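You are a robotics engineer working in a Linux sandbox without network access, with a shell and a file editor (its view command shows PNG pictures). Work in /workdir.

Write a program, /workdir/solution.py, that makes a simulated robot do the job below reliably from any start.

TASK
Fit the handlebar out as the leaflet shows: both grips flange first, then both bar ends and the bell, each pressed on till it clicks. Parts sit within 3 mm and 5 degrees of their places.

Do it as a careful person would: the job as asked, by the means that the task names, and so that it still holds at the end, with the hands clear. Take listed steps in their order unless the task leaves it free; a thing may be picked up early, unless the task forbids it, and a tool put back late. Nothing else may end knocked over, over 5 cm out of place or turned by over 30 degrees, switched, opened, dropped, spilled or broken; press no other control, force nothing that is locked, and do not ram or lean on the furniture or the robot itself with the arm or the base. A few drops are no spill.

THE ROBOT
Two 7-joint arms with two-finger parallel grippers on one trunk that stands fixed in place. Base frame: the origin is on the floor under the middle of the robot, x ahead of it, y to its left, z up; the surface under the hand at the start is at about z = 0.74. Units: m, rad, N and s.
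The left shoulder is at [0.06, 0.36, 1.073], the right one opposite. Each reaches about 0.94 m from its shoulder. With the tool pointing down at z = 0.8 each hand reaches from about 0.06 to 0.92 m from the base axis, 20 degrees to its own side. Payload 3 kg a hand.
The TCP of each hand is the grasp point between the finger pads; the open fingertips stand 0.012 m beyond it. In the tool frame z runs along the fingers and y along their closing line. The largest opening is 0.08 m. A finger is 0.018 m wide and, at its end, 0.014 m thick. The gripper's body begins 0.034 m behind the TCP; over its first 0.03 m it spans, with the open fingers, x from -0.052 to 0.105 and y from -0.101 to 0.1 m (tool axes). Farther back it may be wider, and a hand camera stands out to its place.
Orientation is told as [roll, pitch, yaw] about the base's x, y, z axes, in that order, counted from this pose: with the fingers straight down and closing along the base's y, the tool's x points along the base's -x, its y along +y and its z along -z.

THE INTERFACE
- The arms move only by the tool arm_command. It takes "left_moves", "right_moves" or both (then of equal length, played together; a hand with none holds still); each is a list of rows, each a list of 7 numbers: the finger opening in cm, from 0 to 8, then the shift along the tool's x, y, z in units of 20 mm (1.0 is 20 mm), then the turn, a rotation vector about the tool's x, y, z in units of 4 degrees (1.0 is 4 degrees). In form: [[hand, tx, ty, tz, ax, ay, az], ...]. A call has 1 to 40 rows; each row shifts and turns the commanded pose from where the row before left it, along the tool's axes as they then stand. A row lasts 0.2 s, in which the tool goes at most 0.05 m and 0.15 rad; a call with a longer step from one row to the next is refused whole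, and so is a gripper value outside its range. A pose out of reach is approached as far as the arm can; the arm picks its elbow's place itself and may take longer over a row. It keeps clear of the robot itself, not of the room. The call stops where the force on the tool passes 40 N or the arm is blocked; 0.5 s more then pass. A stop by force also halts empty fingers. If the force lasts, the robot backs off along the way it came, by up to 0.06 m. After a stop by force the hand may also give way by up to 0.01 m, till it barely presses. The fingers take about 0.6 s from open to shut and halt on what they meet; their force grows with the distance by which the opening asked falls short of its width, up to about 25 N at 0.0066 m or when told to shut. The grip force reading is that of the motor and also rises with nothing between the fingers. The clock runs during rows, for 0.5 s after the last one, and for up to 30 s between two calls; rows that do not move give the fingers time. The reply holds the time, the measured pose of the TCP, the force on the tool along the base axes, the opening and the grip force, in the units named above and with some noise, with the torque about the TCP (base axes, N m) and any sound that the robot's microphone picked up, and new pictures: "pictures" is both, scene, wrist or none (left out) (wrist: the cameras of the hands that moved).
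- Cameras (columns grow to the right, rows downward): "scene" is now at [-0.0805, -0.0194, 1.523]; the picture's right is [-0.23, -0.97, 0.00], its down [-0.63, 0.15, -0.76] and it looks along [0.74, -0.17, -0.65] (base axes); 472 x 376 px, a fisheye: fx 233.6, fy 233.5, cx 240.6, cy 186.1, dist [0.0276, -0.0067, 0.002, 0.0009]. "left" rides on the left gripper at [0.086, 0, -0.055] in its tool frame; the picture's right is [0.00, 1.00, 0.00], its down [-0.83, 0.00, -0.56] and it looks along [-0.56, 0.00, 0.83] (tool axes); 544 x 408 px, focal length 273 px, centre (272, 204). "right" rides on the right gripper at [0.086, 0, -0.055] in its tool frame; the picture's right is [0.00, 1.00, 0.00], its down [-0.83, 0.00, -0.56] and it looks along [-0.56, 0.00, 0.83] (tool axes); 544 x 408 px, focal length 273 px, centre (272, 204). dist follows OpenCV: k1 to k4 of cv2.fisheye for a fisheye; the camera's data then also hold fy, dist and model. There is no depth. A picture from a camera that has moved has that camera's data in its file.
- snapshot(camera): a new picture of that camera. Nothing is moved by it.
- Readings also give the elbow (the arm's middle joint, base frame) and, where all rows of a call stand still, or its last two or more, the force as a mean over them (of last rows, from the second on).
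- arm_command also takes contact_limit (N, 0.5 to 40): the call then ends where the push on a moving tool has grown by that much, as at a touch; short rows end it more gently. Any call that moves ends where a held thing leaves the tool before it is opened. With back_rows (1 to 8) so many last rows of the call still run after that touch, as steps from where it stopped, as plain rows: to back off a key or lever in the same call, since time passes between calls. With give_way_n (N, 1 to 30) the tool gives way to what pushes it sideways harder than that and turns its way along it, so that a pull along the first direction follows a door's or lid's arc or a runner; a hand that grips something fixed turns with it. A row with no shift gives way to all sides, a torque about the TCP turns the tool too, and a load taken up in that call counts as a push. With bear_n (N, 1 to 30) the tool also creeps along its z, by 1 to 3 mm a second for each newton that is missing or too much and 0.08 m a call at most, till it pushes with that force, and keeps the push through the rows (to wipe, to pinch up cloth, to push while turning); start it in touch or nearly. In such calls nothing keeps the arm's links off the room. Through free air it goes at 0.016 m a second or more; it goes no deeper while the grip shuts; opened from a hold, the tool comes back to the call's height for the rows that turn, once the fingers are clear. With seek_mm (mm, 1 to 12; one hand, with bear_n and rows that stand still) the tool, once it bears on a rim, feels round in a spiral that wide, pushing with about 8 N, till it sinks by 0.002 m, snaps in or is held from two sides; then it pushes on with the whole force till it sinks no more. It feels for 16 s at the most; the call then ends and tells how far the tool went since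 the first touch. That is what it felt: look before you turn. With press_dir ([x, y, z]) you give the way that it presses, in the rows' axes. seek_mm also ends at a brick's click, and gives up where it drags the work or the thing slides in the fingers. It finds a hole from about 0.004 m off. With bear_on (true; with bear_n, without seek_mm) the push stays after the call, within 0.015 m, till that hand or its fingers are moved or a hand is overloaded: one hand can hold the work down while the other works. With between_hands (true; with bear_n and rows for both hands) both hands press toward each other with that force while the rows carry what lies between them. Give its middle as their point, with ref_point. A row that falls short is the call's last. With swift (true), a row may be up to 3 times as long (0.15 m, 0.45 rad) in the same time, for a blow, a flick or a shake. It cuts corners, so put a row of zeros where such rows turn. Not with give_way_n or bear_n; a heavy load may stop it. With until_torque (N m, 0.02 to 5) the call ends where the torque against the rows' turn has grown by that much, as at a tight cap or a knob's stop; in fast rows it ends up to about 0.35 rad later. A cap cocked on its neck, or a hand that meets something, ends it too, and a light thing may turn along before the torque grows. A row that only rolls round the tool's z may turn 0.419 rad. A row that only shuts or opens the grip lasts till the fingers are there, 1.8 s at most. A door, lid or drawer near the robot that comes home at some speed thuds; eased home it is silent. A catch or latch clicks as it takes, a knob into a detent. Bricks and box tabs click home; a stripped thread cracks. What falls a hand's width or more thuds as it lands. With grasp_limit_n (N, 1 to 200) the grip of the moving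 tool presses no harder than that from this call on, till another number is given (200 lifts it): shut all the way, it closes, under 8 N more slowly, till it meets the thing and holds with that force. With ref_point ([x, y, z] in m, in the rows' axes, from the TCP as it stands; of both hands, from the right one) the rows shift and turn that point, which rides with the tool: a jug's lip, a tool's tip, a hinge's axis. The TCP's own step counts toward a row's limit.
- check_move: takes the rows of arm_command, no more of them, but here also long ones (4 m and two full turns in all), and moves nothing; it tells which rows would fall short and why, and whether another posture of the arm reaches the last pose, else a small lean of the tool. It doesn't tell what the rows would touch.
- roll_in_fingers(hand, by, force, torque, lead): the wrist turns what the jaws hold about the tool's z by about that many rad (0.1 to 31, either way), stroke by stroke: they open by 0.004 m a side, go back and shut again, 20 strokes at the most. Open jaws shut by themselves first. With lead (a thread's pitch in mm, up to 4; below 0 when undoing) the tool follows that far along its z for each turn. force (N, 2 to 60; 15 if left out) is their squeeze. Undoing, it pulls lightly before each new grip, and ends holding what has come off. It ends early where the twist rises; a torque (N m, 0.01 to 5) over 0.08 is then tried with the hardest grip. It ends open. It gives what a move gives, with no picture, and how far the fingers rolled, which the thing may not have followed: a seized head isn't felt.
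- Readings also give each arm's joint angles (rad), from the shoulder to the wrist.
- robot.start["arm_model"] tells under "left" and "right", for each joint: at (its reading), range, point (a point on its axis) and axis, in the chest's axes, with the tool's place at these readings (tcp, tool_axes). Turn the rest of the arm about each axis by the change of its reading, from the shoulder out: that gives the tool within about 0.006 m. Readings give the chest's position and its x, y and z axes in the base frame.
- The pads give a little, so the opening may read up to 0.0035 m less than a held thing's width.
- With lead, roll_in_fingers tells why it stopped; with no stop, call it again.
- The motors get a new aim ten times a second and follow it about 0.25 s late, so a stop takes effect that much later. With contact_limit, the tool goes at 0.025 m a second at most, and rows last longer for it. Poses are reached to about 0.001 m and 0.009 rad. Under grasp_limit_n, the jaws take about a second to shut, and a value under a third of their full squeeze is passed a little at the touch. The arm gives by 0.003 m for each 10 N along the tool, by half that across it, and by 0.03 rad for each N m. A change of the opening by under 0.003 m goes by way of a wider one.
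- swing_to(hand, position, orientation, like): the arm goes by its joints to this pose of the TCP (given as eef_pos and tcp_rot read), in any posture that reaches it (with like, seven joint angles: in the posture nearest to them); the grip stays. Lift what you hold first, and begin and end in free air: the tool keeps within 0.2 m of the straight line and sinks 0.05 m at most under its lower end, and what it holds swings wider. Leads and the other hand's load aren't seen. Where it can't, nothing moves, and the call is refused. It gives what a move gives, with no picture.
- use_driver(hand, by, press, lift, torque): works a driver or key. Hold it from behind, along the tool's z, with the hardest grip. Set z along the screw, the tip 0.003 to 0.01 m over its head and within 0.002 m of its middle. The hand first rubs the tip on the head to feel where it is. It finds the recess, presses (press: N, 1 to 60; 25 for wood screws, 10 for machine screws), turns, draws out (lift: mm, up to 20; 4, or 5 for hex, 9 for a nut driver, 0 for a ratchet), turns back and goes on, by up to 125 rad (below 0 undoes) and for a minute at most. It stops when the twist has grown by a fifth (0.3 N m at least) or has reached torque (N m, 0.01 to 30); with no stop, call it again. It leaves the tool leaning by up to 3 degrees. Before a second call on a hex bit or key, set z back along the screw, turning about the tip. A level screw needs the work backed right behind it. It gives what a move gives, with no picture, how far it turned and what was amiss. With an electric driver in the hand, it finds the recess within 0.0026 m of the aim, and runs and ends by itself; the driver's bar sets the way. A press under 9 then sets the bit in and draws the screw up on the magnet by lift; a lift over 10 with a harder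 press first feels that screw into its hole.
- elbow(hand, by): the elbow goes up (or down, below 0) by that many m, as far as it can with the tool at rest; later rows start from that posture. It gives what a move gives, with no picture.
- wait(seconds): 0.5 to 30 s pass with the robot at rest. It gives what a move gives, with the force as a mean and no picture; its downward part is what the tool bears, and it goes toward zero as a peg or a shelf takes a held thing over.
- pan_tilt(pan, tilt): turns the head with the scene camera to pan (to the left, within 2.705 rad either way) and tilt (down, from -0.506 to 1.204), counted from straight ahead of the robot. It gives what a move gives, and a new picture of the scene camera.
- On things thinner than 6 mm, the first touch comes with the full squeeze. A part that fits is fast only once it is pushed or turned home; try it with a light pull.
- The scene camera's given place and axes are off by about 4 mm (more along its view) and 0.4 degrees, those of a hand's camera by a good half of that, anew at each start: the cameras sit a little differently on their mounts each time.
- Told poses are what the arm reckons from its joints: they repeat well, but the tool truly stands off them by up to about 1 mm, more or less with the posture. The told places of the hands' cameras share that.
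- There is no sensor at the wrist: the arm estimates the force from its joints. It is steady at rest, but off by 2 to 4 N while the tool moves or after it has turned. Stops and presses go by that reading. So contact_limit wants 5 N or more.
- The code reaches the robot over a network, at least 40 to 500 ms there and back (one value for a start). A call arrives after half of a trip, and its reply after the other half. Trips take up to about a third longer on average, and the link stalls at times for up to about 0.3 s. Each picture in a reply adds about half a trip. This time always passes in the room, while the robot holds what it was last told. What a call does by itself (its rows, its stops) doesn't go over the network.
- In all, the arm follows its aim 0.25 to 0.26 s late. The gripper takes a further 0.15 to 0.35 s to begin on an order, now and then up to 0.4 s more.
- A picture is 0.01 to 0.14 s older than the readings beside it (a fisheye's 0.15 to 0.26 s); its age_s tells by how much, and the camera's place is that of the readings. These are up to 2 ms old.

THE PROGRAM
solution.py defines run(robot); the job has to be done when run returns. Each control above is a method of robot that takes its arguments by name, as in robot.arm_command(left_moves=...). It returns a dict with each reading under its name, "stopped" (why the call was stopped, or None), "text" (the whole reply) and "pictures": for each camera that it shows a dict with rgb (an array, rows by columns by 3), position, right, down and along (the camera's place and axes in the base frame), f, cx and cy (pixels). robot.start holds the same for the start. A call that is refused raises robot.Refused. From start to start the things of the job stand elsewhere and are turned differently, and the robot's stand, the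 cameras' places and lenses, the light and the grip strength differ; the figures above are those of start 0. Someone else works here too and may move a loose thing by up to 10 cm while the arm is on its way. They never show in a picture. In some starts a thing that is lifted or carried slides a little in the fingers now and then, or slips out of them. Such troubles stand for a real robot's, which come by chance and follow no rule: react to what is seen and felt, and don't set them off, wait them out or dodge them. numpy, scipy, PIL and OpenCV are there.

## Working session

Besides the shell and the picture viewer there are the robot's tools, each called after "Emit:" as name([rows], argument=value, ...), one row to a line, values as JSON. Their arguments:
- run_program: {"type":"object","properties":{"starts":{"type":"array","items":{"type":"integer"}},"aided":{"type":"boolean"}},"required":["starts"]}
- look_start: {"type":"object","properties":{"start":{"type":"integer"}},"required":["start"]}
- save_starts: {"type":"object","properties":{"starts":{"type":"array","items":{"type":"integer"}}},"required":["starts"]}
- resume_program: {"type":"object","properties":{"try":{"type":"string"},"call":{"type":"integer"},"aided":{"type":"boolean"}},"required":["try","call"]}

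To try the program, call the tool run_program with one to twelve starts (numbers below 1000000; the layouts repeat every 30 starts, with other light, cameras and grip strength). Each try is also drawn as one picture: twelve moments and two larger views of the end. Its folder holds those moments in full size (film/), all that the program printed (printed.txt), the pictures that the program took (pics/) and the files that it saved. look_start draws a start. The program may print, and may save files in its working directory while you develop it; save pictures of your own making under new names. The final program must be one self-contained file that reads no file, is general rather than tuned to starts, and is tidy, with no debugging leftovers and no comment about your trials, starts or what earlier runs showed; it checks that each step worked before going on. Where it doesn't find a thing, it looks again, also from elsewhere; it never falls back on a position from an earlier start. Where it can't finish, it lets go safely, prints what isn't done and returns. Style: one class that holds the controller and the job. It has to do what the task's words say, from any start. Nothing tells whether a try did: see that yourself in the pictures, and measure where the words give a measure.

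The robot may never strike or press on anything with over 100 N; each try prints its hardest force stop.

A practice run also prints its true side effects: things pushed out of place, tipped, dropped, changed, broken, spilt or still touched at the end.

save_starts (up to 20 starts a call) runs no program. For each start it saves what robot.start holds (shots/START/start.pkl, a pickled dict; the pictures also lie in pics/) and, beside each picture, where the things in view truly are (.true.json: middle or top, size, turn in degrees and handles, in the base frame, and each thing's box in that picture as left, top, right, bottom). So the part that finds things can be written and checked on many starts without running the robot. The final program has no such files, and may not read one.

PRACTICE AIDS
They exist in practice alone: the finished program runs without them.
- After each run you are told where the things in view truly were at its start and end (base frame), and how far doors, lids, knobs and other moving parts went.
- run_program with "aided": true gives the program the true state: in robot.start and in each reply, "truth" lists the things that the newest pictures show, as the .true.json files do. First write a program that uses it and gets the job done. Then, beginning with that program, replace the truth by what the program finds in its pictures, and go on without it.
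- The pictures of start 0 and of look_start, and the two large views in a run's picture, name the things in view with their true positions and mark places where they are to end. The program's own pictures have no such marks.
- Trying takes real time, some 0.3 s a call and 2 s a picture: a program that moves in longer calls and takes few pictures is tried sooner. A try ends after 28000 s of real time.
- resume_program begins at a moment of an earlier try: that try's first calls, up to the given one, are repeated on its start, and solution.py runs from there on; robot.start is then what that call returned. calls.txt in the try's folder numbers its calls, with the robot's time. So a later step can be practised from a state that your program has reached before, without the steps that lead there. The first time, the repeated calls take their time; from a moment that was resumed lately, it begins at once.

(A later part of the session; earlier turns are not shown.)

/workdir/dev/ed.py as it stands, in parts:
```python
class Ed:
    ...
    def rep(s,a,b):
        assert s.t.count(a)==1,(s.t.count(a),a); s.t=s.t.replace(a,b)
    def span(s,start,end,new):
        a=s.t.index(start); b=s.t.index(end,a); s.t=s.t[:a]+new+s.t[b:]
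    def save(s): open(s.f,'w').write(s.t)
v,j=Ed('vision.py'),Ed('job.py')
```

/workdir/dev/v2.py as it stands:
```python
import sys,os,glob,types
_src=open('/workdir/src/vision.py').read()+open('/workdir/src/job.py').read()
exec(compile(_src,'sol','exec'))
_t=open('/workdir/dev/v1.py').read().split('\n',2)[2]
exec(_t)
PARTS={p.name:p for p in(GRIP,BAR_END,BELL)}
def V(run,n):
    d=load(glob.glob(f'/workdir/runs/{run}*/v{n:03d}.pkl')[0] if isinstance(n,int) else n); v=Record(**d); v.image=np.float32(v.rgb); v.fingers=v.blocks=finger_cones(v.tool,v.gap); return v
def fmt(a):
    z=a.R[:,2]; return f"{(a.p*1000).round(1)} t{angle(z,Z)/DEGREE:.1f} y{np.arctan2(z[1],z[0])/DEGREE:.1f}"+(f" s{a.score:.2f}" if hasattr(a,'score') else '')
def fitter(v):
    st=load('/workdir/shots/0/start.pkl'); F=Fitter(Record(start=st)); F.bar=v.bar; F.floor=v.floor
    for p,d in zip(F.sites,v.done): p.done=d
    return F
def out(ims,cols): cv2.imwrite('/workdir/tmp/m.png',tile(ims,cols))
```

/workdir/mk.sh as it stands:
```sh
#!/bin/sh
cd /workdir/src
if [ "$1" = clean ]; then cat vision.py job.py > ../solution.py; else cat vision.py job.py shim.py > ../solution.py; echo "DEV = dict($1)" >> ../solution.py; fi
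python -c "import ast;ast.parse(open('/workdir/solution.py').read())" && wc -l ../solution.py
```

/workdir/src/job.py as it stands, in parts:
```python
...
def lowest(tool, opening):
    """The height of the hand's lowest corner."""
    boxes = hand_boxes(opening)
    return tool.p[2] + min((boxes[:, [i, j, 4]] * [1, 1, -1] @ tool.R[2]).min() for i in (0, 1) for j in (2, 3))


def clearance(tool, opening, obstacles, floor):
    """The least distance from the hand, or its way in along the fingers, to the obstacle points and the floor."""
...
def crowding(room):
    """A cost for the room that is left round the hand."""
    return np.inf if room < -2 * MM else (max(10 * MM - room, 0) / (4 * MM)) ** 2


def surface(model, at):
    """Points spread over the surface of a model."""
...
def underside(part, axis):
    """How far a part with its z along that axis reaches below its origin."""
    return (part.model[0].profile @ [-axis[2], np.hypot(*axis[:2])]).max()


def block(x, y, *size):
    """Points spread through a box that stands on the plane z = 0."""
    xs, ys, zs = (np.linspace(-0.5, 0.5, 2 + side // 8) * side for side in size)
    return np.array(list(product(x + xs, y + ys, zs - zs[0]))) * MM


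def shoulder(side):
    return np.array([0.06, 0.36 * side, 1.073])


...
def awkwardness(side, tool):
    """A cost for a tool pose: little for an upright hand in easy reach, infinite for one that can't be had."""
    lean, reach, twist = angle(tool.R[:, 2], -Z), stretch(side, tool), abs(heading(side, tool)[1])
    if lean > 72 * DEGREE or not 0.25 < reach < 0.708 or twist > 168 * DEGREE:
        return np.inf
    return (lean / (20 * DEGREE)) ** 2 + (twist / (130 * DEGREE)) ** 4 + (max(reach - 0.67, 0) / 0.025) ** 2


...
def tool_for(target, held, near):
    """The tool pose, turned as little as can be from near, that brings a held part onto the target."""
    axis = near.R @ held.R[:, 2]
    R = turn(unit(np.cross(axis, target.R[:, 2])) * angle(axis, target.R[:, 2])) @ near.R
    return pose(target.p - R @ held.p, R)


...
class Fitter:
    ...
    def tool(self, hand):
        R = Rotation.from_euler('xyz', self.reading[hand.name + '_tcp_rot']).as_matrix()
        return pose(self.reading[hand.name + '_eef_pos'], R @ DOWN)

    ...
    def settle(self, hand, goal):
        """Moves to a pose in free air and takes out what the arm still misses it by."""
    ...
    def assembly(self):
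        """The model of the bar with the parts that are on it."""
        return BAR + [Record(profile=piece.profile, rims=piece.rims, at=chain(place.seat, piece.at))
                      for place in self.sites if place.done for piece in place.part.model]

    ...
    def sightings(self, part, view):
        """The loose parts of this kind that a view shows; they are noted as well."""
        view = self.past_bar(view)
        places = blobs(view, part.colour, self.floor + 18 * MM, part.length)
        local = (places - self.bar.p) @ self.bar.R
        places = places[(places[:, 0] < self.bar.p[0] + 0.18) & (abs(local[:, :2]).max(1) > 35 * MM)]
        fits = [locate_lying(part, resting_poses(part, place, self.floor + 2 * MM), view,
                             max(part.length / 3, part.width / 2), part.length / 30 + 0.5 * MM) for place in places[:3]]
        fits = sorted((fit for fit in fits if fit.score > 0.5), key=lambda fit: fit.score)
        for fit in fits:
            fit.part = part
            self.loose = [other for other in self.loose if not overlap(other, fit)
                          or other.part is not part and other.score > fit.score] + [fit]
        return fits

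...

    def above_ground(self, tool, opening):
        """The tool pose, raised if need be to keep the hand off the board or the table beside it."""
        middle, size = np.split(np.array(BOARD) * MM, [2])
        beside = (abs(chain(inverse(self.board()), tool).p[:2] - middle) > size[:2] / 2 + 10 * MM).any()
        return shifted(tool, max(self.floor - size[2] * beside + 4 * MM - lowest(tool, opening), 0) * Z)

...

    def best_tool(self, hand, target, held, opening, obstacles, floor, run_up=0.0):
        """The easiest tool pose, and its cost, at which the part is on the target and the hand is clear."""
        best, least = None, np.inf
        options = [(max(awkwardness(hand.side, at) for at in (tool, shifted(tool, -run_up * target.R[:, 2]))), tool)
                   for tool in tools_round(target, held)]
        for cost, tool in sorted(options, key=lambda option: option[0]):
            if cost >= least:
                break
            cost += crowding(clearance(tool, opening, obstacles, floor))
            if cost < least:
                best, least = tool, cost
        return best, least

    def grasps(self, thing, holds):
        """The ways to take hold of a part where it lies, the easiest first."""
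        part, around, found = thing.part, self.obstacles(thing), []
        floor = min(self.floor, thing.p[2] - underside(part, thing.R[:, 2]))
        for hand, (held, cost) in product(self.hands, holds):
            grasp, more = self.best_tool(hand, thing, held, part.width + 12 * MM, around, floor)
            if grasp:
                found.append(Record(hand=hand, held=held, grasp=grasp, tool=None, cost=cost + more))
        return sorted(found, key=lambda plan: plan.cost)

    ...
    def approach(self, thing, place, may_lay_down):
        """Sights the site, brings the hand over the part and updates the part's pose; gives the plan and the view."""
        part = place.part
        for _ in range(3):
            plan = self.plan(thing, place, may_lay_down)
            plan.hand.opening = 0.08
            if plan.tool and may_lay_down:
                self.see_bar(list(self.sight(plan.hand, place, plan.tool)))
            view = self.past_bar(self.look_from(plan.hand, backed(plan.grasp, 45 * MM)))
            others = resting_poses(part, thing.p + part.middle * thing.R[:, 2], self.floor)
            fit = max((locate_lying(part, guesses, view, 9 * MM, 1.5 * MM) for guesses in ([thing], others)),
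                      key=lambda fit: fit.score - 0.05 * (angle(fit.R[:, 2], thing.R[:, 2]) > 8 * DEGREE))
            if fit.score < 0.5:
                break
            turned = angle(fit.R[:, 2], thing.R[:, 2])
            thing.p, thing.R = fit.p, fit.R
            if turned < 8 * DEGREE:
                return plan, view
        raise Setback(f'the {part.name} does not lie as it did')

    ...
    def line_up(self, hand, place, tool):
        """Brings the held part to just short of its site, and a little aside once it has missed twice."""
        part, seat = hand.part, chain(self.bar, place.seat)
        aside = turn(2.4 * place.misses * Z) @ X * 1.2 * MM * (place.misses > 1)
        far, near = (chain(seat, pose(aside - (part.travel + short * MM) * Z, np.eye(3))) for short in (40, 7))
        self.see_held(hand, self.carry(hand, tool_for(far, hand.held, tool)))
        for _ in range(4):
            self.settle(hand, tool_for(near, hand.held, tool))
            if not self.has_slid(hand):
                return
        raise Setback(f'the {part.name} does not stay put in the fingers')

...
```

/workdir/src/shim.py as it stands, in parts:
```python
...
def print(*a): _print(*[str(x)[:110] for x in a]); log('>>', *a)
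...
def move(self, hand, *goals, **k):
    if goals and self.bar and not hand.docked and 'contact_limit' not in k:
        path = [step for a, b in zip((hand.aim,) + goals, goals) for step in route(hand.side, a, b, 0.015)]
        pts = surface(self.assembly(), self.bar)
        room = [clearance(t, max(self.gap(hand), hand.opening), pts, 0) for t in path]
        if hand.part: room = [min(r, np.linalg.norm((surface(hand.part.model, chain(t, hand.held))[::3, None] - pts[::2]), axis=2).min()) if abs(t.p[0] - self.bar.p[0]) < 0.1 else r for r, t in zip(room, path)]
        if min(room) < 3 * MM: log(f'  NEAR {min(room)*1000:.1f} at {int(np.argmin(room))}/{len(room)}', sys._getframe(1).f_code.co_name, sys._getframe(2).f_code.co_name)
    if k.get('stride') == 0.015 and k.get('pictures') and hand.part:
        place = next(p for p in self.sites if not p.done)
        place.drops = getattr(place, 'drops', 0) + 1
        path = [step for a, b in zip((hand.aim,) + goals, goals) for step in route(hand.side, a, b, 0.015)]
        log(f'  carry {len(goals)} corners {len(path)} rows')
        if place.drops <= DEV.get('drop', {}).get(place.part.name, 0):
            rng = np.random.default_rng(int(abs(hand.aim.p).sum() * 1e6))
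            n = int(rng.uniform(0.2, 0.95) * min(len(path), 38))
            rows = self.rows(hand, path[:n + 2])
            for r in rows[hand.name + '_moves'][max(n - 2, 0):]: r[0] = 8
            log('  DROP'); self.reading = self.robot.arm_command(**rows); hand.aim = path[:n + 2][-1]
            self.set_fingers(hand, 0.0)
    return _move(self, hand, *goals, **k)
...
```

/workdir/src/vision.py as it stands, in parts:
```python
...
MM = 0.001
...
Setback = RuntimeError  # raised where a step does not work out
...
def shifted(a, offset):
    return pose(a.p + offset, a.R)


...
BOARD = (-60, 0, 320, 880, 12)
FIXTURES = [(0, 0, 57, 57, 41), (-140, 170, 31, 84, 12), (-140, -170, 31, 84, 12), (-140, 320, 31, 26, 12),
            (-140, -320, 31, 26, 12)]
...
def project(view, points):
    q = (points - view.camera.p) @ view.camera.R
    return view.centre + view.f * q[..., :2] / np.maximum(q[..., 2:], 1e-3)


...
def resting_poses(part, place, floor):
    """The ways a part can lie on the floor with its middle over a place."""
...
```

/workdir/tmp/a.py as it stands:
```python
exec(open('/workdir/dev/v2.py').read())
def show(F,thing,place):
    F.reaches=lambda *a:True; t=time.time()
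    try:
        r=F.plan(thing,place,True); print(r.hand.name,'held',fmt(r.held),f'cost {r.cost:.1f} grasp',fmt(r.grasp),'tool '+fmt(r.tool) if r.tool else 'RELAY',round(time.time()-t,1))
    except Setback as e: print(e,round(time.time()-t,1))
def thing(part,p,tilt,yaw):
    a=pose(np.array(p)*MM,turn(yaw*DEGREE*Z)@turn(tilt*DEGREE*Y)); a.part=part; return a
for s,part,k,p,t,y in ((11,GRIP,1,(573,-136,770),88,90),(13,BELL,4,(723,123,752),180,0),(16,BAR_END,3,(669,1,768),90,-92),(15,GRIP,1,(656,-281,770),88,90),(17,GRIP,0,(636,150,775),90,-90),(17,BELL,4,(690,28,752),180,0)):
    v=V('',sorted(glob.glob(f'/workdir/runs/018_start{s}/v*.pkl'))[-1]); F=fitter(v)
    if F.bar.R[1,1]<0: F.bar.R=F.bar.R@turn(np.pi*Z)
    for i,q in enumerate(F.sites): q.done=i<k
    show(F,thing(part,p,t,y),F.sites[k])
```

```bash
cd /workdir && cat > tmp/c.py <<'E'
exec(open('/workdir/dev/v2.py').read())
ims=[]
for run,n in (('024_start113',122),('024_start113',127),('024_start113',131),('024_start53',121),('024_start53',125),('024_start53',129)):
    v=V(run,n); t=[t for t in v.truth if 'bell' in t['name']][0]; c=project(v,np.array(t['centre'])).astype(int)
    r=60; im=cv2.copyMakeBorder(v.rgb,r,r,r,r,0)[c[1]:c[1]+2*r,c[0]:c[0]+2*r,::-1]
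    ims.append(cv2.resize(im,None,fx=3,fy=3,interpolation=cv2.INTER_NEAREST))
print(t)
cv2.imwrite('/workdir/tmp/m.png',np.vstack([np.hstack(ims[:3]),np.hstack(ims[3:])]))
E
python tmp/c.py; awk '/inspect.*right bar end/{n++} n>=1' runs/024_start113/log.txt | cut -c1-260 | sed -n 29,48p
```

```text
{'name': 'brass bell', 'centre': [0.488, 0.275, 0.761], 'size': [0.04, 0.04, 0.032], 'yaw': 13.0, 'tilt': 24, 'foot_top_z': [0.737, 0.786]}
#136 t302 l n1 [487.7 274.5 762.9] [  5.7  -6.1 -57.8] F [0.5, -1.9, -1.0] g51.9  
#137 t304 l n4 [487.7 274.7 762.9] [  5.9  -6.1 -57.6] F [1.4, -2.4, 2.3] g39.0  
  = take (4.8s) [-2.   0.5 17.1] t9.9 y-179.0
#138 t306 l n5 L10 [484.7 275.3 782.5] [  5.9  -6.2 -57.7] F [-1.7, 0.7, 0.0] g39.0  
  carry 2 corners 26 rows
#139 t312 l n27 pic [726.1  85.2 961.7] [  0.3   9.4 -49.9] F [-1.8, 0.3, -0.5] g39.0  
  = see_held (0.3s) [-9.   0.  10.5] t55.0 y-179.2 s0.54 world [730.8  79.8 949.9] t134.4 y-50.6 T bell [725.  85. 960.] t15
#140 t314 l n7 [726.3  84.3 949.6] [  0.6  23.5 -49.5] F [-0.4, 2.2, 1.0] g39.0  ['left hand out of reach, approached as far as the arm can: row 3 (row 3: the arm is stretched; short by 0.004 m and 0.087 rad)']
>> bell: the left arm fell short
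#141 t316 l n3 pic [725.5  83.2 955.3] [  0.6  23.4 -50. ] F [-2.3, 1.7, -0.6] g39.0  
  !! see_held: the bell is not seen clearly in the fingers
  = lay_tool (0.1s) [584.6 -21.3 771.1] t127.5 y0.7 part [587.5 -21.3 757.6] t177.5 y165.0
#143 t324 l n30 [582.9 -21.2 801. ] [   0.5   52.5 -179.2] F [-0.8, -0.1, 2.3] g39.0  
#144 t328 l n16 L6 [583.6 -21.  776.1] [   0.4   52.4 -179.2] F [-1.3, 2.0, 0.7] g39.0 stopped in row 15 (left hand): TOUCH 
#145 t329 l n3 L6 [583.4 -21.  776.1] [   0.4   52.4 -179.2] F [-0.2, 0.0, -0.2] g39.0 stopped in row 3 (left hand): TOUCH 
  = lay_down (0.4s) 
#146 t330 l n1 [582.5 -20.8 776. ] [   0.4   52.5 -179.3] F [0.9, 0.0, -0.2] g39.0  
#147 t332 l n4 [582.3 -20.9 776. ] [   0.4   52.4 -179.2] F [0.7, -0.5, -1.1] g58.9  
#148 t333 l n4 [551.1 -20.9 800.1] [   0.4   52.5 -179.2] F [-0.3, -0.5, -1.3] g58.9  
#149 t342 l n40 [584.6 -21.  956.8] [-0.1  0.1 -0.4] F [1.3, 0.2, -1.0] g58.9  
```

View /workdir/tmp/m.png

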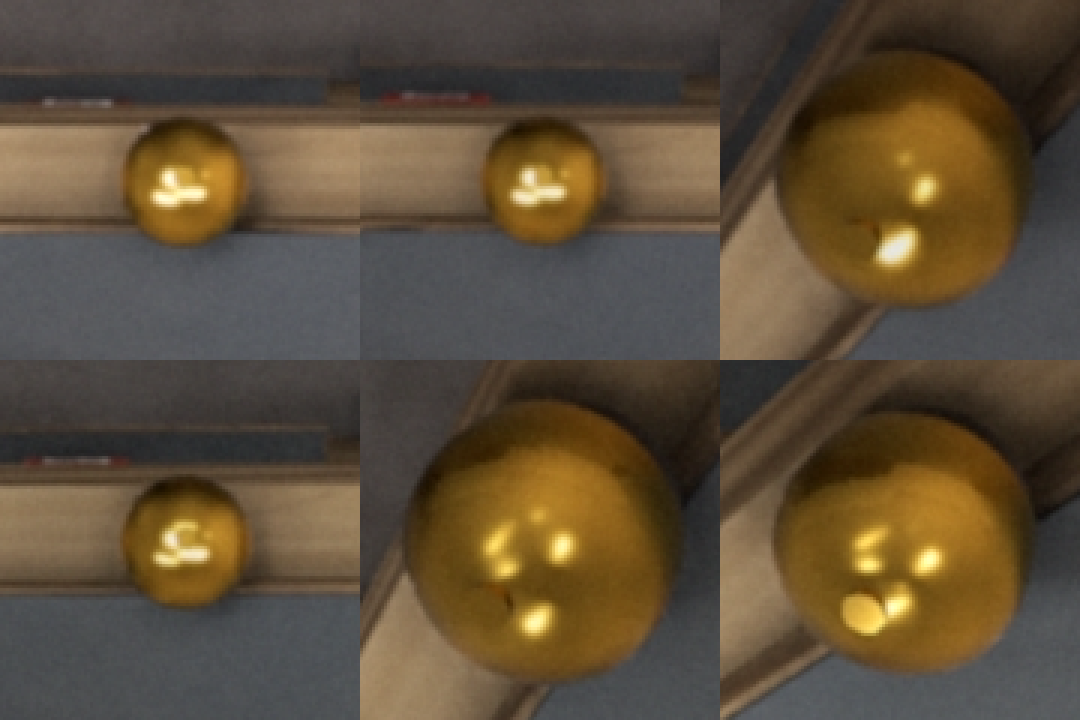

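```bash
cd /workdir && cat > tmp/e.py <<'E'
exec(open('/workdir/dev/ed.py').read())
j.span('''    def above_ground(self, tool, opening):''','''    def best_tool(''','''    def ground(self, point):
        """The height of the board under a point, or of the table beside it."""
        board, (middle, size) = self.board(), np.split(np.array(BOARD) * MM, [2])
        return self.floor - size[2] * (abs(((point - board.p) @ board.R)[:2] - middle) > size[:2] / 2 + 5 * MM).any()

    def above_ground(self, tool, opening):
        """The tool pose, raised if need be to keep the hand off the ground."""
        return shifted(tool, max(self.ground(tool.p) + 4 * MM - lowest(tool, opening), 0) * Z)

    def obstacles(self, without=None):
        """Points on all that a hand has to keep off."""
        board, fixed = self.board(), np.vstack([rim(*BOARD[:4]), *(block(*fixture) for fixture in FIXTURES)])
        return np.vstack([surface(self.assembly(), self.bar), board.p + fixed @ board.R.T, *self.bumps,
                          *(surface(other.part.model, other) for other in self.loose if other is not without)])

''')
j.rep('''def shoulder(side):''','''def rim(x, y, *size):
    """Points along the edge of a rectangle in the plane z = 0."""
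    points = np.unique(block(x, y, *size, 0), axis=0)
    return points[((points == points.min(0)) | (points == points.max(0)))[:, :2].any(1)]


def shoulder(side):''')
j.rep('''resting_poses(part, place, self.floor + 2 * MM), view,''','''resting_poses(part, place, self.ground(place) + 2 * MM), view,''')
j.rep('''thing.p + part.middle * thing.R[:, 2], self.floor)''','''thing.p + part.middle * thing.R[:, 2], self.ground(thing.p))''')
j.rep('''        floor = min(self.floor, thing.p[2] - underside(part, thing.R[:, 2]))''','''        floor = min(self.ground(thing.p), thing.p[2] - underside(part, thing.R[:, 2]))''')
j.rep('''        for _ in range(4):
            self.settle(hand, tool_for(near, hand.held, tool))
''','''        for _ in range(4):
            if self.tool_cost(hand, tool_for(seat, hand.held, tool), part.width, self.obstacles()) == np.inf:
                raise Setback(f'the {part.name} sits askew in the fingers')
            self.settle(hand, tool_for(near, hand.held, tool))
''')
j.rep('''            if self.tool_cost(hand, tool_for(seat, hand.held, tool), part.width, self.obstacles()) == np.inf:
''','''            home = tool_for(seat, hand.held, tool)
            if awkwardness(hand.side, home) + crowding(clearance(home, part.width, self.obstacles(), 0)) == np.inf:
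''')
s=Ed('shim.py')
s.rep("if min(room) < 3 * MM:","if min(room) < 3 * MM and len(room) > 1:")
j.save(); s.save()
E
python tmp/e.py; python tmp/a.py; ./mk.sh ""; grep -n "rim" src/vision.py | head -20
```

```text
right held [-40.7   0.   22.6] t70.0 y180.0 cost 14.2 grasp [ 574.3 -182.2  775.6] t155.9 y113.6 RELAY 7.0
there is no way to take hold of the bell 4.4
left held [0.  2.4 3. ] t90.0 y-90.0 cost 10.1 grasp [667.9  -1.4 770.8] t160.0 y-2.0 RELAY 2.0
right held [-42.3   0.   18.4] t70.0 y180.0 cost 11.6 grasp [ 656.  -327.1  771.2] t158.0 y90.0 RELAY 3.1
left held [0. 0. 3.] t90.0 y180.0 cost 0.6 grasp [636. 150. 778.] t180.0 y0.0 tool [775.7 131.6 878.3] t179.2 y-90.2 0.5
left held [ 3.   0.  19.7] t10.0 y0.0 cost 0.7 grasp [689.5  28.2 772. ] t170.0 y-20.0 tool [775.   36.9 914.4] t169.5 y-43.3 0.7
1278 ../solution.py
62:def lathe(profile, rims=(), origin=(0, 0, 0), axis=Z):
64:    return Record(profile=np.array(profile, float) * MM, rims=np.array(rims, float).reshape(-1, 2) * MM,
184:    """Points on the rims and the silhouette of a model, and their tangents."""
194:        runs = [(rim, rim, 0, np.pi) for rim in piece.rims]
197:                 if one != other and not (piece.rims == corner).all(1).any()]
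```

Emit:
run_program(starts=[113,53,83,143,173,203], aided=true)

```text
start 113: the program ran to its end; ended at 433 s after 179 calls; force stops 0; side effects: none; picture: runs/025_start113/film.png
truly, at the start (base frame, m): orange handlebar grip middle [0.586, 0.2, 0.775], turned -24.0 degrees; black bar end middle [0.586, 0.348, 0.775], turned -90.0 degrees; orange handlebar grip middle [0.586, -0.14, 0.775], turned -152.0 degrees; black bar end middle [0.586, -0.287, 0.775], turned -90.0 degrees; brass bell middle [0.488, 0.275, 0.761], turned 13.0 degrees; silver handlebar middle [0.726, 0.03, 0.828], turned -90.0 degrees
truly, at the end (base frame, m): orange handlebar grip middle [0.724, 0.182, 0.877], turned 129.0 degrees; orange handlebar grip middle [0.727, -0.122, 0.877], turned 4.0 degrees; brass bell middle [0.725, 0.086, 0.911], turned -47.0 degrees
bell: the bell does not lie as it did
All five parts are on.

start 53: the program ran to its end; ended at 346 s after 159 calls; force stops 0; side effects: none; picture: runs/025_start53/film.png
truly, at the start (base frame, m): orange handlebar grip middle [0.586, 0.2, 0.775], turned -24.0 degrees; black bar end middle [0.586, 0.348, 0.775], turned -90.0 degrees; orange handlebar grip middle [0.586, -0.14, 0.775], turned -152.0 degrees; black bar end middle [0.586, -0.287, 0.775], turned -90.0 degrees; brass bell middle [0.488, 0.275, 0.761], turned 13.0 degrees; silver handlebar middle [0.726, 0.03, 0.828], turned -90.0 degrees
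truly, at the end (base frame, m): orange handlebar grip middle [0.727, 0.182, 0.877], turned 171.0 degrees; orange handlebar grip middle [0.725, -0.121, 0.877], turned 180.0 degrees; brass bell middle [0.726, 0.086, 0.911], turned -37.0 degrees
All five parts are on.

start 83: the program ran to its end; ended at 328 s after 165 calls; force stops 0; side effects: none; picture: runs/025_start83/film.png
truly, at the start (base frame, m): orange handlebar grip middle [0.586, 0.2, 0.775], turned -24.0 degrees; black bar end middle [0.586, 0.348, 0.775], turned -90.0 degrees; orange handlebar grip middle [0.586, -0.14, 0.775], turned -152.0 degrees; black bar end middle [0.586, -0.287, 0.775], turned -90.0 degrees; brass bell middle [0.488, 0.275, 0.761], turned 13.0 degrees; silver handlebar middle [0.726, 0.03, 0.828], turned -90.0 degrees; handlebar kit board middle [0.666, 0.03, 0.766], turned -90.0 degrees
truly, at the end (base frame, m): orange handlebar grip middle [0.725, 0.182, 0.877], turned 178.0 degrees; orange handlebar grip middle [0.727, -0.122, 0.877], turned 3.0 degrees; brass bell middle [0.488, 0.275, 0.761], turned 13.0 degrees; silver handlebar middle [0.726, 0.03, 0.828], turned -90.0 degrees; handlebar kit board middle [0.666, 0.03, 0.766], turned -90.0 degrees
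bell: the bell does not lie as it did
bell: the left arm fell short
bell: the left arm fell short
bell: the left arm fell short
bell: the left arm fell short
bell: the left arm fell short
bell: the left arm fell short
bell: the left arm fell short
bell: the left arm fell short
bell: the left arm fell short
bell: the left arm fell short
bell: the left arm fell short
bell: the left arm fell short
bell: the left arm fell short
end: the left arm fell short
end: the left arm fell short
end: the left arm fell short
Not done: bell

start 143: the program ran to its end; ended at 318 s after 157 calls; force stops 0; side effects: none; picture: runs/025_start143/film.png
truly, at the start (base frame, m): orange handlebar grip middle [0.586, 0.2, 0.775], turned -24.0 degrees; black bar end middle [0.586, 0.347, 0.775], turned -90.0 degrees; orange handlebar grip middle [0.586, -0.14, 0.775], turned -152.0 degrees; black bar end middle [0.586, -0.287, 0.775], turned -90.0 degrees; brass bell middle [0.488, 0.275, 0.761], turned 13.0 degrees; silver handlebar middle [0.726, 0.03, 0.828], turned -90.0 degrees; handlebar kit board middle [0.666, 0.03, 0.766], turned -90.0 degrees
truly, at the end (base frame, m): orange handlebar grip middle [0.725, 0.182, 0.877], turned 178.0 degrees; orange handlebar grip middle [0.727, -0.122, 0.877], turned 173.0 degrees; black bar end middle [0.728, -0.18, 0.877], turned 0.0 degrees; brass bell middle [0.726, 0.086, 0.911], turned -38.0 degrees
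All five parts are on.

start 173: the program ran to its end; ended at 381 s after 184 calls; force stops 0; side effects: none; picture: runs/025_start173/film.png
truly, at the start (base frame, m): orange handlebar grip middle [0.586, 0.2, 0.775], turned -24.0 degrees; black bar end middle [0.586, 0.348, 0.775], turned -90.0 degrees; orange handlebar grip middle [0.586, -0.14, 0.775], turned -152.0 degrees; black bar end middle [0.586, -0.287, 0.775], turned -90.0 degrees; brass bell middle [0.488, 0.275, 0.761], turned 13.0 degrees; silver handlebar middle [0.726, 0.03, 0.828], turned -90.0 degrees; handlebar kit board middle [0.666, 0.03, 0.766], turned -90.0 degrees
truly, at the end (base frame, m): orange handlebar grip middle [0.726, 0.182, 0.877], turned 179.0 degrees; orange handlebar grip middle [0.727, -0.122, 0.877], turned 1.0 degrees; brass bell middle [0.488, 0.275, 0.761], turned 13.0 degrees
left grip: the grip has slipped out of the fingers
bell: the bell does not lie as it did
bell: the left arm fell short
bell: the left arm fell short
bell: the left arm fell short
bell: the left arm fell short
bell: the left arm fell short
bell: the left arm fell short
bell: the left arm fell short
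bell: the left arm fell short
bell: the left arm fell short
bell: the left arm fell short
bell: the left arm fell short
bell: the left arm fell short
bell: the left arm fell short
end: the left arm fell short
end: the left arm fell short
end: the left arm fell short
Not done: bell

start 203: the program ran to its end; ended at 451 s after 189 calls; force stops 0; side effects: none; picture: runs/025_start203/film.png
truly, at the start (base frame, m): orange handlebar grip middle [0.586, 0.2, 0.775], turned -24.0 degrees; black bar end middle [0.586, 0.347, 0.775], turned -90.0 degrees; orange handlebar grip middle [0.586, -0.14, 0.775], turned -152.0 degrees; black bar end middle [0.586, -0.287, 0.775], turned -90.0 degrees; brass bell middle [0.488, 0.275, 0.761], turned 13.0 degrees; silver handlebar middle [0.726, 0.03, 0.828], turned -90.0 degrees; handlebar kit board middle [0.666, 0.03, 0.766], turned -90.0 degrees
truly, at the end (base frame, m): orange handlebar grip middle [0.727, 0.182, 0.877], turned 0.0 degrees; orange handlebar grip middle [0.727, -0.122, 0.877], turned 0.0 degrees; brass bell middle [0.727, 0.086, 0.911], turned -38.0 degrees
left grip: the grip has slipped out of the fingers
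right grip: the grip has slipped out of the fingers
All five parts are on.
```

```bash
cd /workdir && for d in runs/025_*; do echo == $d; awk '/inspect.*right bar end/{n++} n>=1' $d/log.txt | grep -E "= (find|plan|approach|take|see_held|press|lay_tool)|>>|NEAR|stopped" | cut -c1-175; done
```

```text
== runs/025_start113
  = find (0.6s) [495.6 277.6 736.5] t156.5 y28.3 s0.79
  = plan (0.7s) left held [ 5.8  0.  19. ] t20.0 y0.0 cost 3.23 grasp [488.9 274.8 754.9] t165.0 y-30.2 yaw -114 tool [724.7  87.2 913.5] t159.9 y-99.2 yaw -100
  = plan (0.6s) left held [-3.   0.  19.7] t10.0 y180.0 cost 1.22 grasp [486.3 275.1 765.1] t164.0 y16.8 yaw -31 tool [725.2  86.7 914.4] t170.1 y138.7 yaw -40
  = plan (3.5s) left held [10.9  0.  16. ] t40.0 y0.0 cost 10.96 grasp [485.4 276.  762.7] t151.7 y-9.4 yaw -209 tool [723.6  87.8 914. ] t140.0 y-40.2 yaw -40
>> bell: the bell does not lie as it did
  = find (4.5s) [492.7 280.4 734.4] t160.4 y72.6 s0.82
  = plan (0.5s) left held [ 2.4  0.  16.8] t10.0 y0.0 cost 0.50 grasp [491.1 275.5 750.5] t170.1 y62.5 yaw -98 tool [724.9  87.1 912.2] t170.2 y-52.1 yaw -50
  = plan (0.6s) left held [-3.   0.  19.7] t10.0 y180.0 cost 1.42 grasp [486.7 275.1 765.5] t163.8 y17.2 yaw -30 tool [724.8  86.6 915.2] t170.0 y92.0 yaw -90
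  = approach (8.9s) [494.9 274.8 746.3] t154.8 y-0.2 s0.82
  = take (9.0s) [-2.4 -0.1 20. ] t9.7 y178.3
  = see_held (0.0s) [-2.9  0.2 20.6] t9.7 y176.0 s0.74 world [725.5  85.5 946.3] t179.7 y-18.6 T bell [725.  85. 962.] t1
  = see_held (0.0s) [-2.9  0.3 20.3] t10.2 y175.7 s0.75 world [725.9  86.5 913.8] t179.3 y-96.9 T bell [725.  86. 929.] t1
  = press (0.0s) bell fast=True clicked=True
>> All five parts are on.
== runs/025_start143
  = find (1.2s) [489.9 274.9 734.9] t178.4 y148.2 s0.75
  = plan (0.7s) left held [ 0.  0. 17.] t0.0 y0.0 cost 0.13 grasp [490.3 274.7 751.9] t178.4 y148.2 yaw -90 tool [726.7  85.7 911.8] t179.8 y-21.6 yaw -60
  = plan (0.5s) left held [-3.   0.  19.7] t10.0 y180.0 cost 1.00 grasp [486.5 275.1 765.1] t166.3 y-0.3 yaw -0 tool [726.6  86.3 914.5] t169.9 y128.8 yaw -50
  = approach (9.7s) [494.  274.9 746.4] t155.5 y-1.2 s0.75
  = take (9.8s) [-2.7 -0.2 20. ] t10.1 y178.8
  = see_held (0.0s) [-3.2  0.1 20.2] t9.6 y176.3 s0.83 world [726.6  87.7 943. ] t179.3 y84.6 T bell [727.  87. 959.] t1
  = see_held (0.0s) [-3.3  0.2 20.2] t9.8 y176.2 s0.85 world [726.3  85.8 911.1] t179.6 y-46.4 T bell [726.  86. 927.] t0
  = press (0.0s) bell fast=True clicked=True
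>> All five parts are on.
== runs/025_start173
  = find (1.8s) [488.5 275.  741.2] t176.4 y176.2 s0.74
  = plan (0.7s) left held [ 0.  0. 20.] t0.0 y0.0 cost 0.19 grasp [489.8 274.9 761.2] t176.4 y176.2 yaw -94 tool [725.3  86.2 915.9] t179.8 y70.2 yaw -60
  = plan (0.5s) left held [-3.   0.  19.7] t10.0 y180.0 cost 1.42 grasp [486.3 275.8 765.1] t165.1 y12.8 yaw -20 tool [726.   86.9 915.4] t169.9 y91.2 yaw -90
  = plan (3.2s) left held [10.9  0.  16. ] t40.0 y0.0 cost 9.35 grasp [484.4 275.7 762. ] t141.0 y-5.0 yaw -185 tool [724.5  88.2 913.8] t140.2 y-40.2 yaw -40
>> bell: the bell does not lie as it did
>> bell: the left arm fell short
>> bell: the left arm fell short
>> bell: the left arm fell short
>> bell: the left arm fell short
>> bell: the left arm fell short
>> bell: the left arm fell short
>> bell: the left arm fell short
>> bell: the left arm fell short
>> bell: the left arm fell short
>> bell: the left arm fell short
>> bell: the left arm fell short
>> bell: the left arm fell short
>> bell: the left arm fell short
>> end: the left arm fell short
>> end: the left arm fell short
>> end: the left arm fell short
>> Not done: bell
== runs/025_start203
  = find (1.8s) [488.  275.5 741.8] t177.0 y-163.6 s0.75
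  = plan (0.7s) left held [ 0.  0. 17.] t0.0 y0.0 cost 0.36 grasp [488.9 275.7 758.8] t177.0 y-163.6 yaw -4 tool [727.4  86.1 911.5] t179.9 y-54.1 yaw -60
  = plan (0.4s) left held [-8.5  0.  17.7] t30.0 y180.0 cost 5.50 grasp [485.8 275.2 761.3] t147.9 y-0.4 yaw 16 tool [726.8  85.4 914.5] t149.8 y80.3 yaw -100
  = plan (0.4s) left held [-3.   0.  19.7] t10.0 y180.0 cost 0.90 grasp [486.3 274.6 765.6] t166.2 y1.1 yaw 1 tool [727.6  86.5 914.6] t170.1 y129.4 yaw -50
  = approach (13.2s) [494.2 274.8 747. ] t156.3 y0.2 s0.75
  = take (13.4s) [-3.4  0.2 19.8] t10.2 y-179.8
  = see_held (0.0s) [-4.1 -0.1 19.9] t10.9 y-177.9 s0.86 world [727.3  83.8 944.2] t179.2 y-70.5 T bell [727.  83. 959.] t1
  = see_held (0.0s) [-4.1 -0.1 19.8] t10.8 y-177.4 s0.82 world [727.3  85.6 912.2] t179.7 y-118.4 T bell [727.  85. 927.] t1
  = press (0.0s) bell fast=True clicked=True
>> All five parts are on.
== runs/025_start53
  = find (0.6s) [491.6 274.4 734.3] t177.7 y-132.3 s0.79
  = plan (0.7s) left held [ 0.  0. 17.] t0.0 y0.0 cost 0.16 grasp [492.1 274.9 751.3] t177.7 y-132.3 yaw -100 tool [726.3  87.1 912.1] t180.0 y67.8 yaw -60
  = plan (0.5s) left held [-3.   0.  19.7] t10.0 y180.0 cost 0.92 grasp [486.6 275.1 765.1] t165.8 y-0.5 yaw -1 tool [727.   86.6 914.6] t170.3 y129.7 yaw -50
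  = approach (9.8s) [493.9 275.2 747.1] t154.9 y1.2 s0.79
  = take (10.0s) [-3.3  0.2 18.8] t10.1 y179.4
  = see_held (0.0s) [-3.6 -0.2 19. ] t10.4 y-176.3 s0.85 world [726.1  86.5 941.6] t179.2 y-122.4 T bell [726.  86. 957.] t1
  = see_held (0.0s) [-3.7 -0.1 18.9] t10.6 y-177.5 s0.83 world [726.8  87.6 910.5] t179.6 y-42.8 T bell [726.  87. 926.] t1
  = press (0.0s) bell fast=True clicked=True
>> All five parts are on.
== runs/025_start83
  = find (1.2s) [490.6 274.4 734.4] t178.5 y-158.5 s0.77
  = plan (0.7s) left held [ 0.  0. 17.] t0.0 y0.0 cost 0.12 grasp [491.  274.6 751.4] t178.5 y-158.5 yaw -100 tool [726.6  85.6 912.2] t179.9 y168.9 yaw -60
  = plan (0.5s) left held [-3.   0.  19.7] t10.0 y180.0 cost 1.28 grasp [486.7 275.2 765.2] t165.2 y13.9 yaw -19 tool [726.   86.3 915. ] t169.8 y129.3 yaw -50
  = plan (3.2s) left held [13.   0.  13.9] t50.0 y0.0 cost 13.21 grasp [486.5 276.8 762.9] t154.9 y-11.1 yaw -214 tool [724.3  88.6 914.4] t130.2 y-50.0 yaw -50
>> bell: the bell does not lie as it did
>> bell: the left arm fell short
>> bell: the left arm fell short
>> bell: the left arm fell short
>> bell: the left arm fell short
>> bell: the left arm fell short
>> bell: the left arm fell short
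>> bell: the left arm fell short
>> bell: the left arm fell short
>> bell: the left arm fell short
>> bell: the left arm fell short
>> bell: the left arm fell short
>> bell: the left arm fell short
>> bell: the left arm fell short
>> end: the left arm fell short
>> end: the left arm fell short
>> end: the left arm fell short
>> Not done: bell
```

```bash
cd /workdir && awk '/inspect.*right bar end/{n++} n>=1' runs/025_start83/log.txt | cut -c1-330 | head -48
```

```text
  = inspect (2.8s) right bar end done=True [ 727.2 -182.6  877.2] t89.7 y90.4 s0.57 off [0. 0. 1.] t0.4 y-36.3 T end [725. 241. 877.] t91 | end [ 727. -179.  877.] t90
#120 t241 r n19 [ 400.3 -401.6 1053. ] [-0.1  0.   0. ] F [0.8, -0.8, 0.3] g50.0  
#121 t243 l n7 pic [481.1 277.9 955.6] [-0.4  0.2 -0.3] F [-0.3, 0.1, 0.1] g50.2  
  = sightings (1.2s) bell: [490.6 274.4 734.4] t178.5 y-158.5 s0.77 T bell [488. 275. 761.] t24
  = find (1.2s) [490.6 274.4 734.4] t178.5 y-158.5 s0.77
  = plan (0.7s) left held [ 0.  0. 17.] t0.0 y0.0 cost 0.12 grasp [491.  274.6 751.4] t178.5 y-158.5 yaw -100 tool [726.6  85.6 912.2] t179.9 y168.9 yaw -60
#123 t248 l n13 pic [784.3  90.  958.1] [ -0.4   0.  -60.5] F [-0.3, 0.1, -0.5] g80.0  
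#124 t250 l n5 pic [688.9  35.4 959.2] [ -0.3   0.  -60.4] F [0.9, -0.8, -0.5] g80.0  
  = see_bar (3.7s) [726.   30.8 876.9] [0.2 0.  0.3] s0.74 T handlebar [726.  30. 828.] t0
#125 t258 l n18 pic [490.3 274.6 794.6] [  -1.3   -1.  -100.5] F [-1.1, -0.9, 0.9] g80.0  
  = plan (0.5s) left held [-3.   0.  19.7] t10.0 y180.0 cost 1.28 grasp [486.7 275.2 765.2] t165.2 y13.9 yaw -19 tool [726.   86.3 915. ] t169.8 y129.3 yaw -50
#127 t263 l n19 pic [781.4 101.3 961.3] [  3.2   5.  -50. ] F [-1.1, -0.3, -0.8] g80.0  
#128 t265 l n5 pic [696.2  31.  961.7] [  0.    9.9 -50.2] F [0.5, 0.1, -0.2] g80.0  
  = see_bar (3.8s) [726.   30.9 877.4] [0.2 0.1 0.3] s0.74 T handlebar [726.  30. 828.] t0
#129 t274 l n19 pic [474.7 273.  806.8] [  8.  -12.5 -20.2] F [-0.8, -0.7, -0.6] g80.0  
#130 t281 l n12 [ 400.2  400.7 1050.2] [-0.4 -0.2 -0.4] F [-0.2, -0.5, -2.3] g80.0  
#131 check right hand would fall short: row 4, 5, 6, 7, 8, 9, 10 (row 4: the arm would meet the other arm; short by 0.116 m and 0.436 rad; another posture of the
#132 check right hand would fall short: row 5, 6, 9, 10, 11, 12, 13, 14, 15 (row 5: the arm would meet the other arm; short by 0.163 m and 0.611 rad; another pos
#133 check right hand would fall short: row 4, 5, 6, 7, 8, 9, 10 (row 4: the arm would meet the other arm; short by 0.113 m and 0.419 rad; another posture of the
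  = plan (3.2s) left held [13.   0.  13.9] t50.0 y0.0 cost 13.21 grasp [486.5 276.8 762.9] t154.9 y-11.1 yaw -214 tool [724.3  88.6 914.4] t130.2 y-50.0 yaw -50
#135 t286 l n18 pic [ 782.3  101.8 1000.3] [ -0.1 -49.7 -50.4] F [0.3, -0.8, -0.3] g80.0  
#136 t287 l n5 pic [ 696.2   30.8 1000.8] [  0.  -49.8 -50.4] F [1.1, -0.9, -0.4] g80.0  
  = see_bar (2.9s) [726.1  30.6 877.1] [0.1 0.2 0.3] s0.82 T handlebar [726.  30. 828.] t0
#137 t302 l n40 pic [466.8 280.7 801.9] [-10.3  23.3 143.4] F [-1.0, 0.0, -0.6] g80.0  
  !! approach: the bell does not lie as it did
>> bell: the bell does not lie as it did
#138 t307 l n40 [448.6 280.6 979.7] [ -8.3  19.7 178.2] F [-1.7, -0.6, 0.4] g80.0  ['left hand out of reach, approached as far as the arm can: row 13 (row 13: joint 5, 6 at its end (1 is at the shoulder); short by 0.006 m and 0.087 rad)']
  !! find: the left arm fell short
>> bell: the left arm fell short
#139 t308 l n29 pic [449.7 280.4 979. ] [ -8.4  19.7 179.1] F [-0.6, -0.5, 0.2] g80.0  ['left hand out of reach, approached as far as the arm can: row 1 (row 1: joint 5, 6 at its end (1 is at the shoulder); short by 0.006 m and 0.087 rad)']
#140 t308 l n27 [448.3 282.  978.7] [  -8.   20. -179.] F [0.2, -0.4, 0.3] g80.0  ['left hand out of reach, approached as far as the arm can: row 1 (row 1: joint 5, 6 at its end (1 is at the shoulder); short by 0.005 m and 0.087 rad)']
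  !! find: the left arm fell short
>> bell: the left arm fell short
#141 t309 l n28 pic [449.4 281.8 977.5] [  -7.9   20.1 -178. ] F [0.1, 0.0, 0.0] g80.0  ['left hand out of reach, approached as far as the arm can: row 1 (row 1: joint 5, 6 at its end (1 is at the shoulder); short by 0.006 m and 0.105 rad)']
#142 t310 l n27 [448.5 283.5 977.5] [  -7.3   20.5 -176.3] F [0.2, -0.8, 0.3] g80.0  ['left hand out of reach, approached as far as the arm can: row 1 (row 1: joint 5, 6 at its end (1 is at the shoulder); short by 0.005 m and 0.087 rad)']
  !! find: the left arm fell short
>> bell: the left arm fell short
#143 t311 l n28 pic [448.5 282.7 976.9] [  -7.3   20.5 -175.1] F [0.4, -0.8, 0.3] g80.0  ['left hand out of reach, approached as far as the arm can: row 1 (row 1: joint 5, 6 at its end (1 is at the shoulder); short by 0.006 m and 0.087 rad)']
#144 t312 l n27 [447.6 284.4 976.5] [  -7.2   21.  -173.6] F [0.6, -0.9, 0.2] g80.0  ['left hand out of reach, approached as far as the arm can: row 1 (row 1: joint 5, 6 at its end (1 is at the shoulder); short by 0.005 m and 0.087 rad)']
  !! find: the left arm fell short
>> bell: the left arm fell short
#145 t312 l n28 pic [448.3 285.2 975.9] [  -6.8   20.9 -172.3] F [0.1, -1.1, -0.4] g80.0  ['left hand out of reach, approached as far as the arm can: row 1 (row 1: joint 5, 6 at its end (1 is at the shoulder); short by 0.006 m and 0.087 rad)']
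#146 t313 l n26 [447.4 286.1 975.5] [  -6.8   20.9 -170.7] F [0.1, -1.4, 0.0] g80.0  ['left hand out of reach, approached as far as the arm can: row 1 (row 1: joint 5, 6 at its end (1 is at the shoulder); short by 0.005 m and 0.087 rad)']
  !! find: the left arm fell short
>> bell: the left arm fell short
#147 t314 l n27 pic [447.4 286.1 975.5] [  -6.2   21.3 -169.5] F [0.5, -1.2, -0.6] g80.0  ['left hand out of reach, approached as far as the arm can: row 1 (row 1: joint 5, 6 at its end (1 is at the shoulder); short by 0.007 m and 0.087 rad)']
#148 t315 l n26 [446.5 287.6 974.1] [  -6.    21.2 -167.8] F [0.4, -0.9, -0.7] g80.0  ['left hand out of reach, approached as far as the arm can: row 1 (row 1: joint 5, 6 at its end (1 is at the shoulder); short by 0.005 m and 0.087 rad)']
  !! find: the left arm fell short
```

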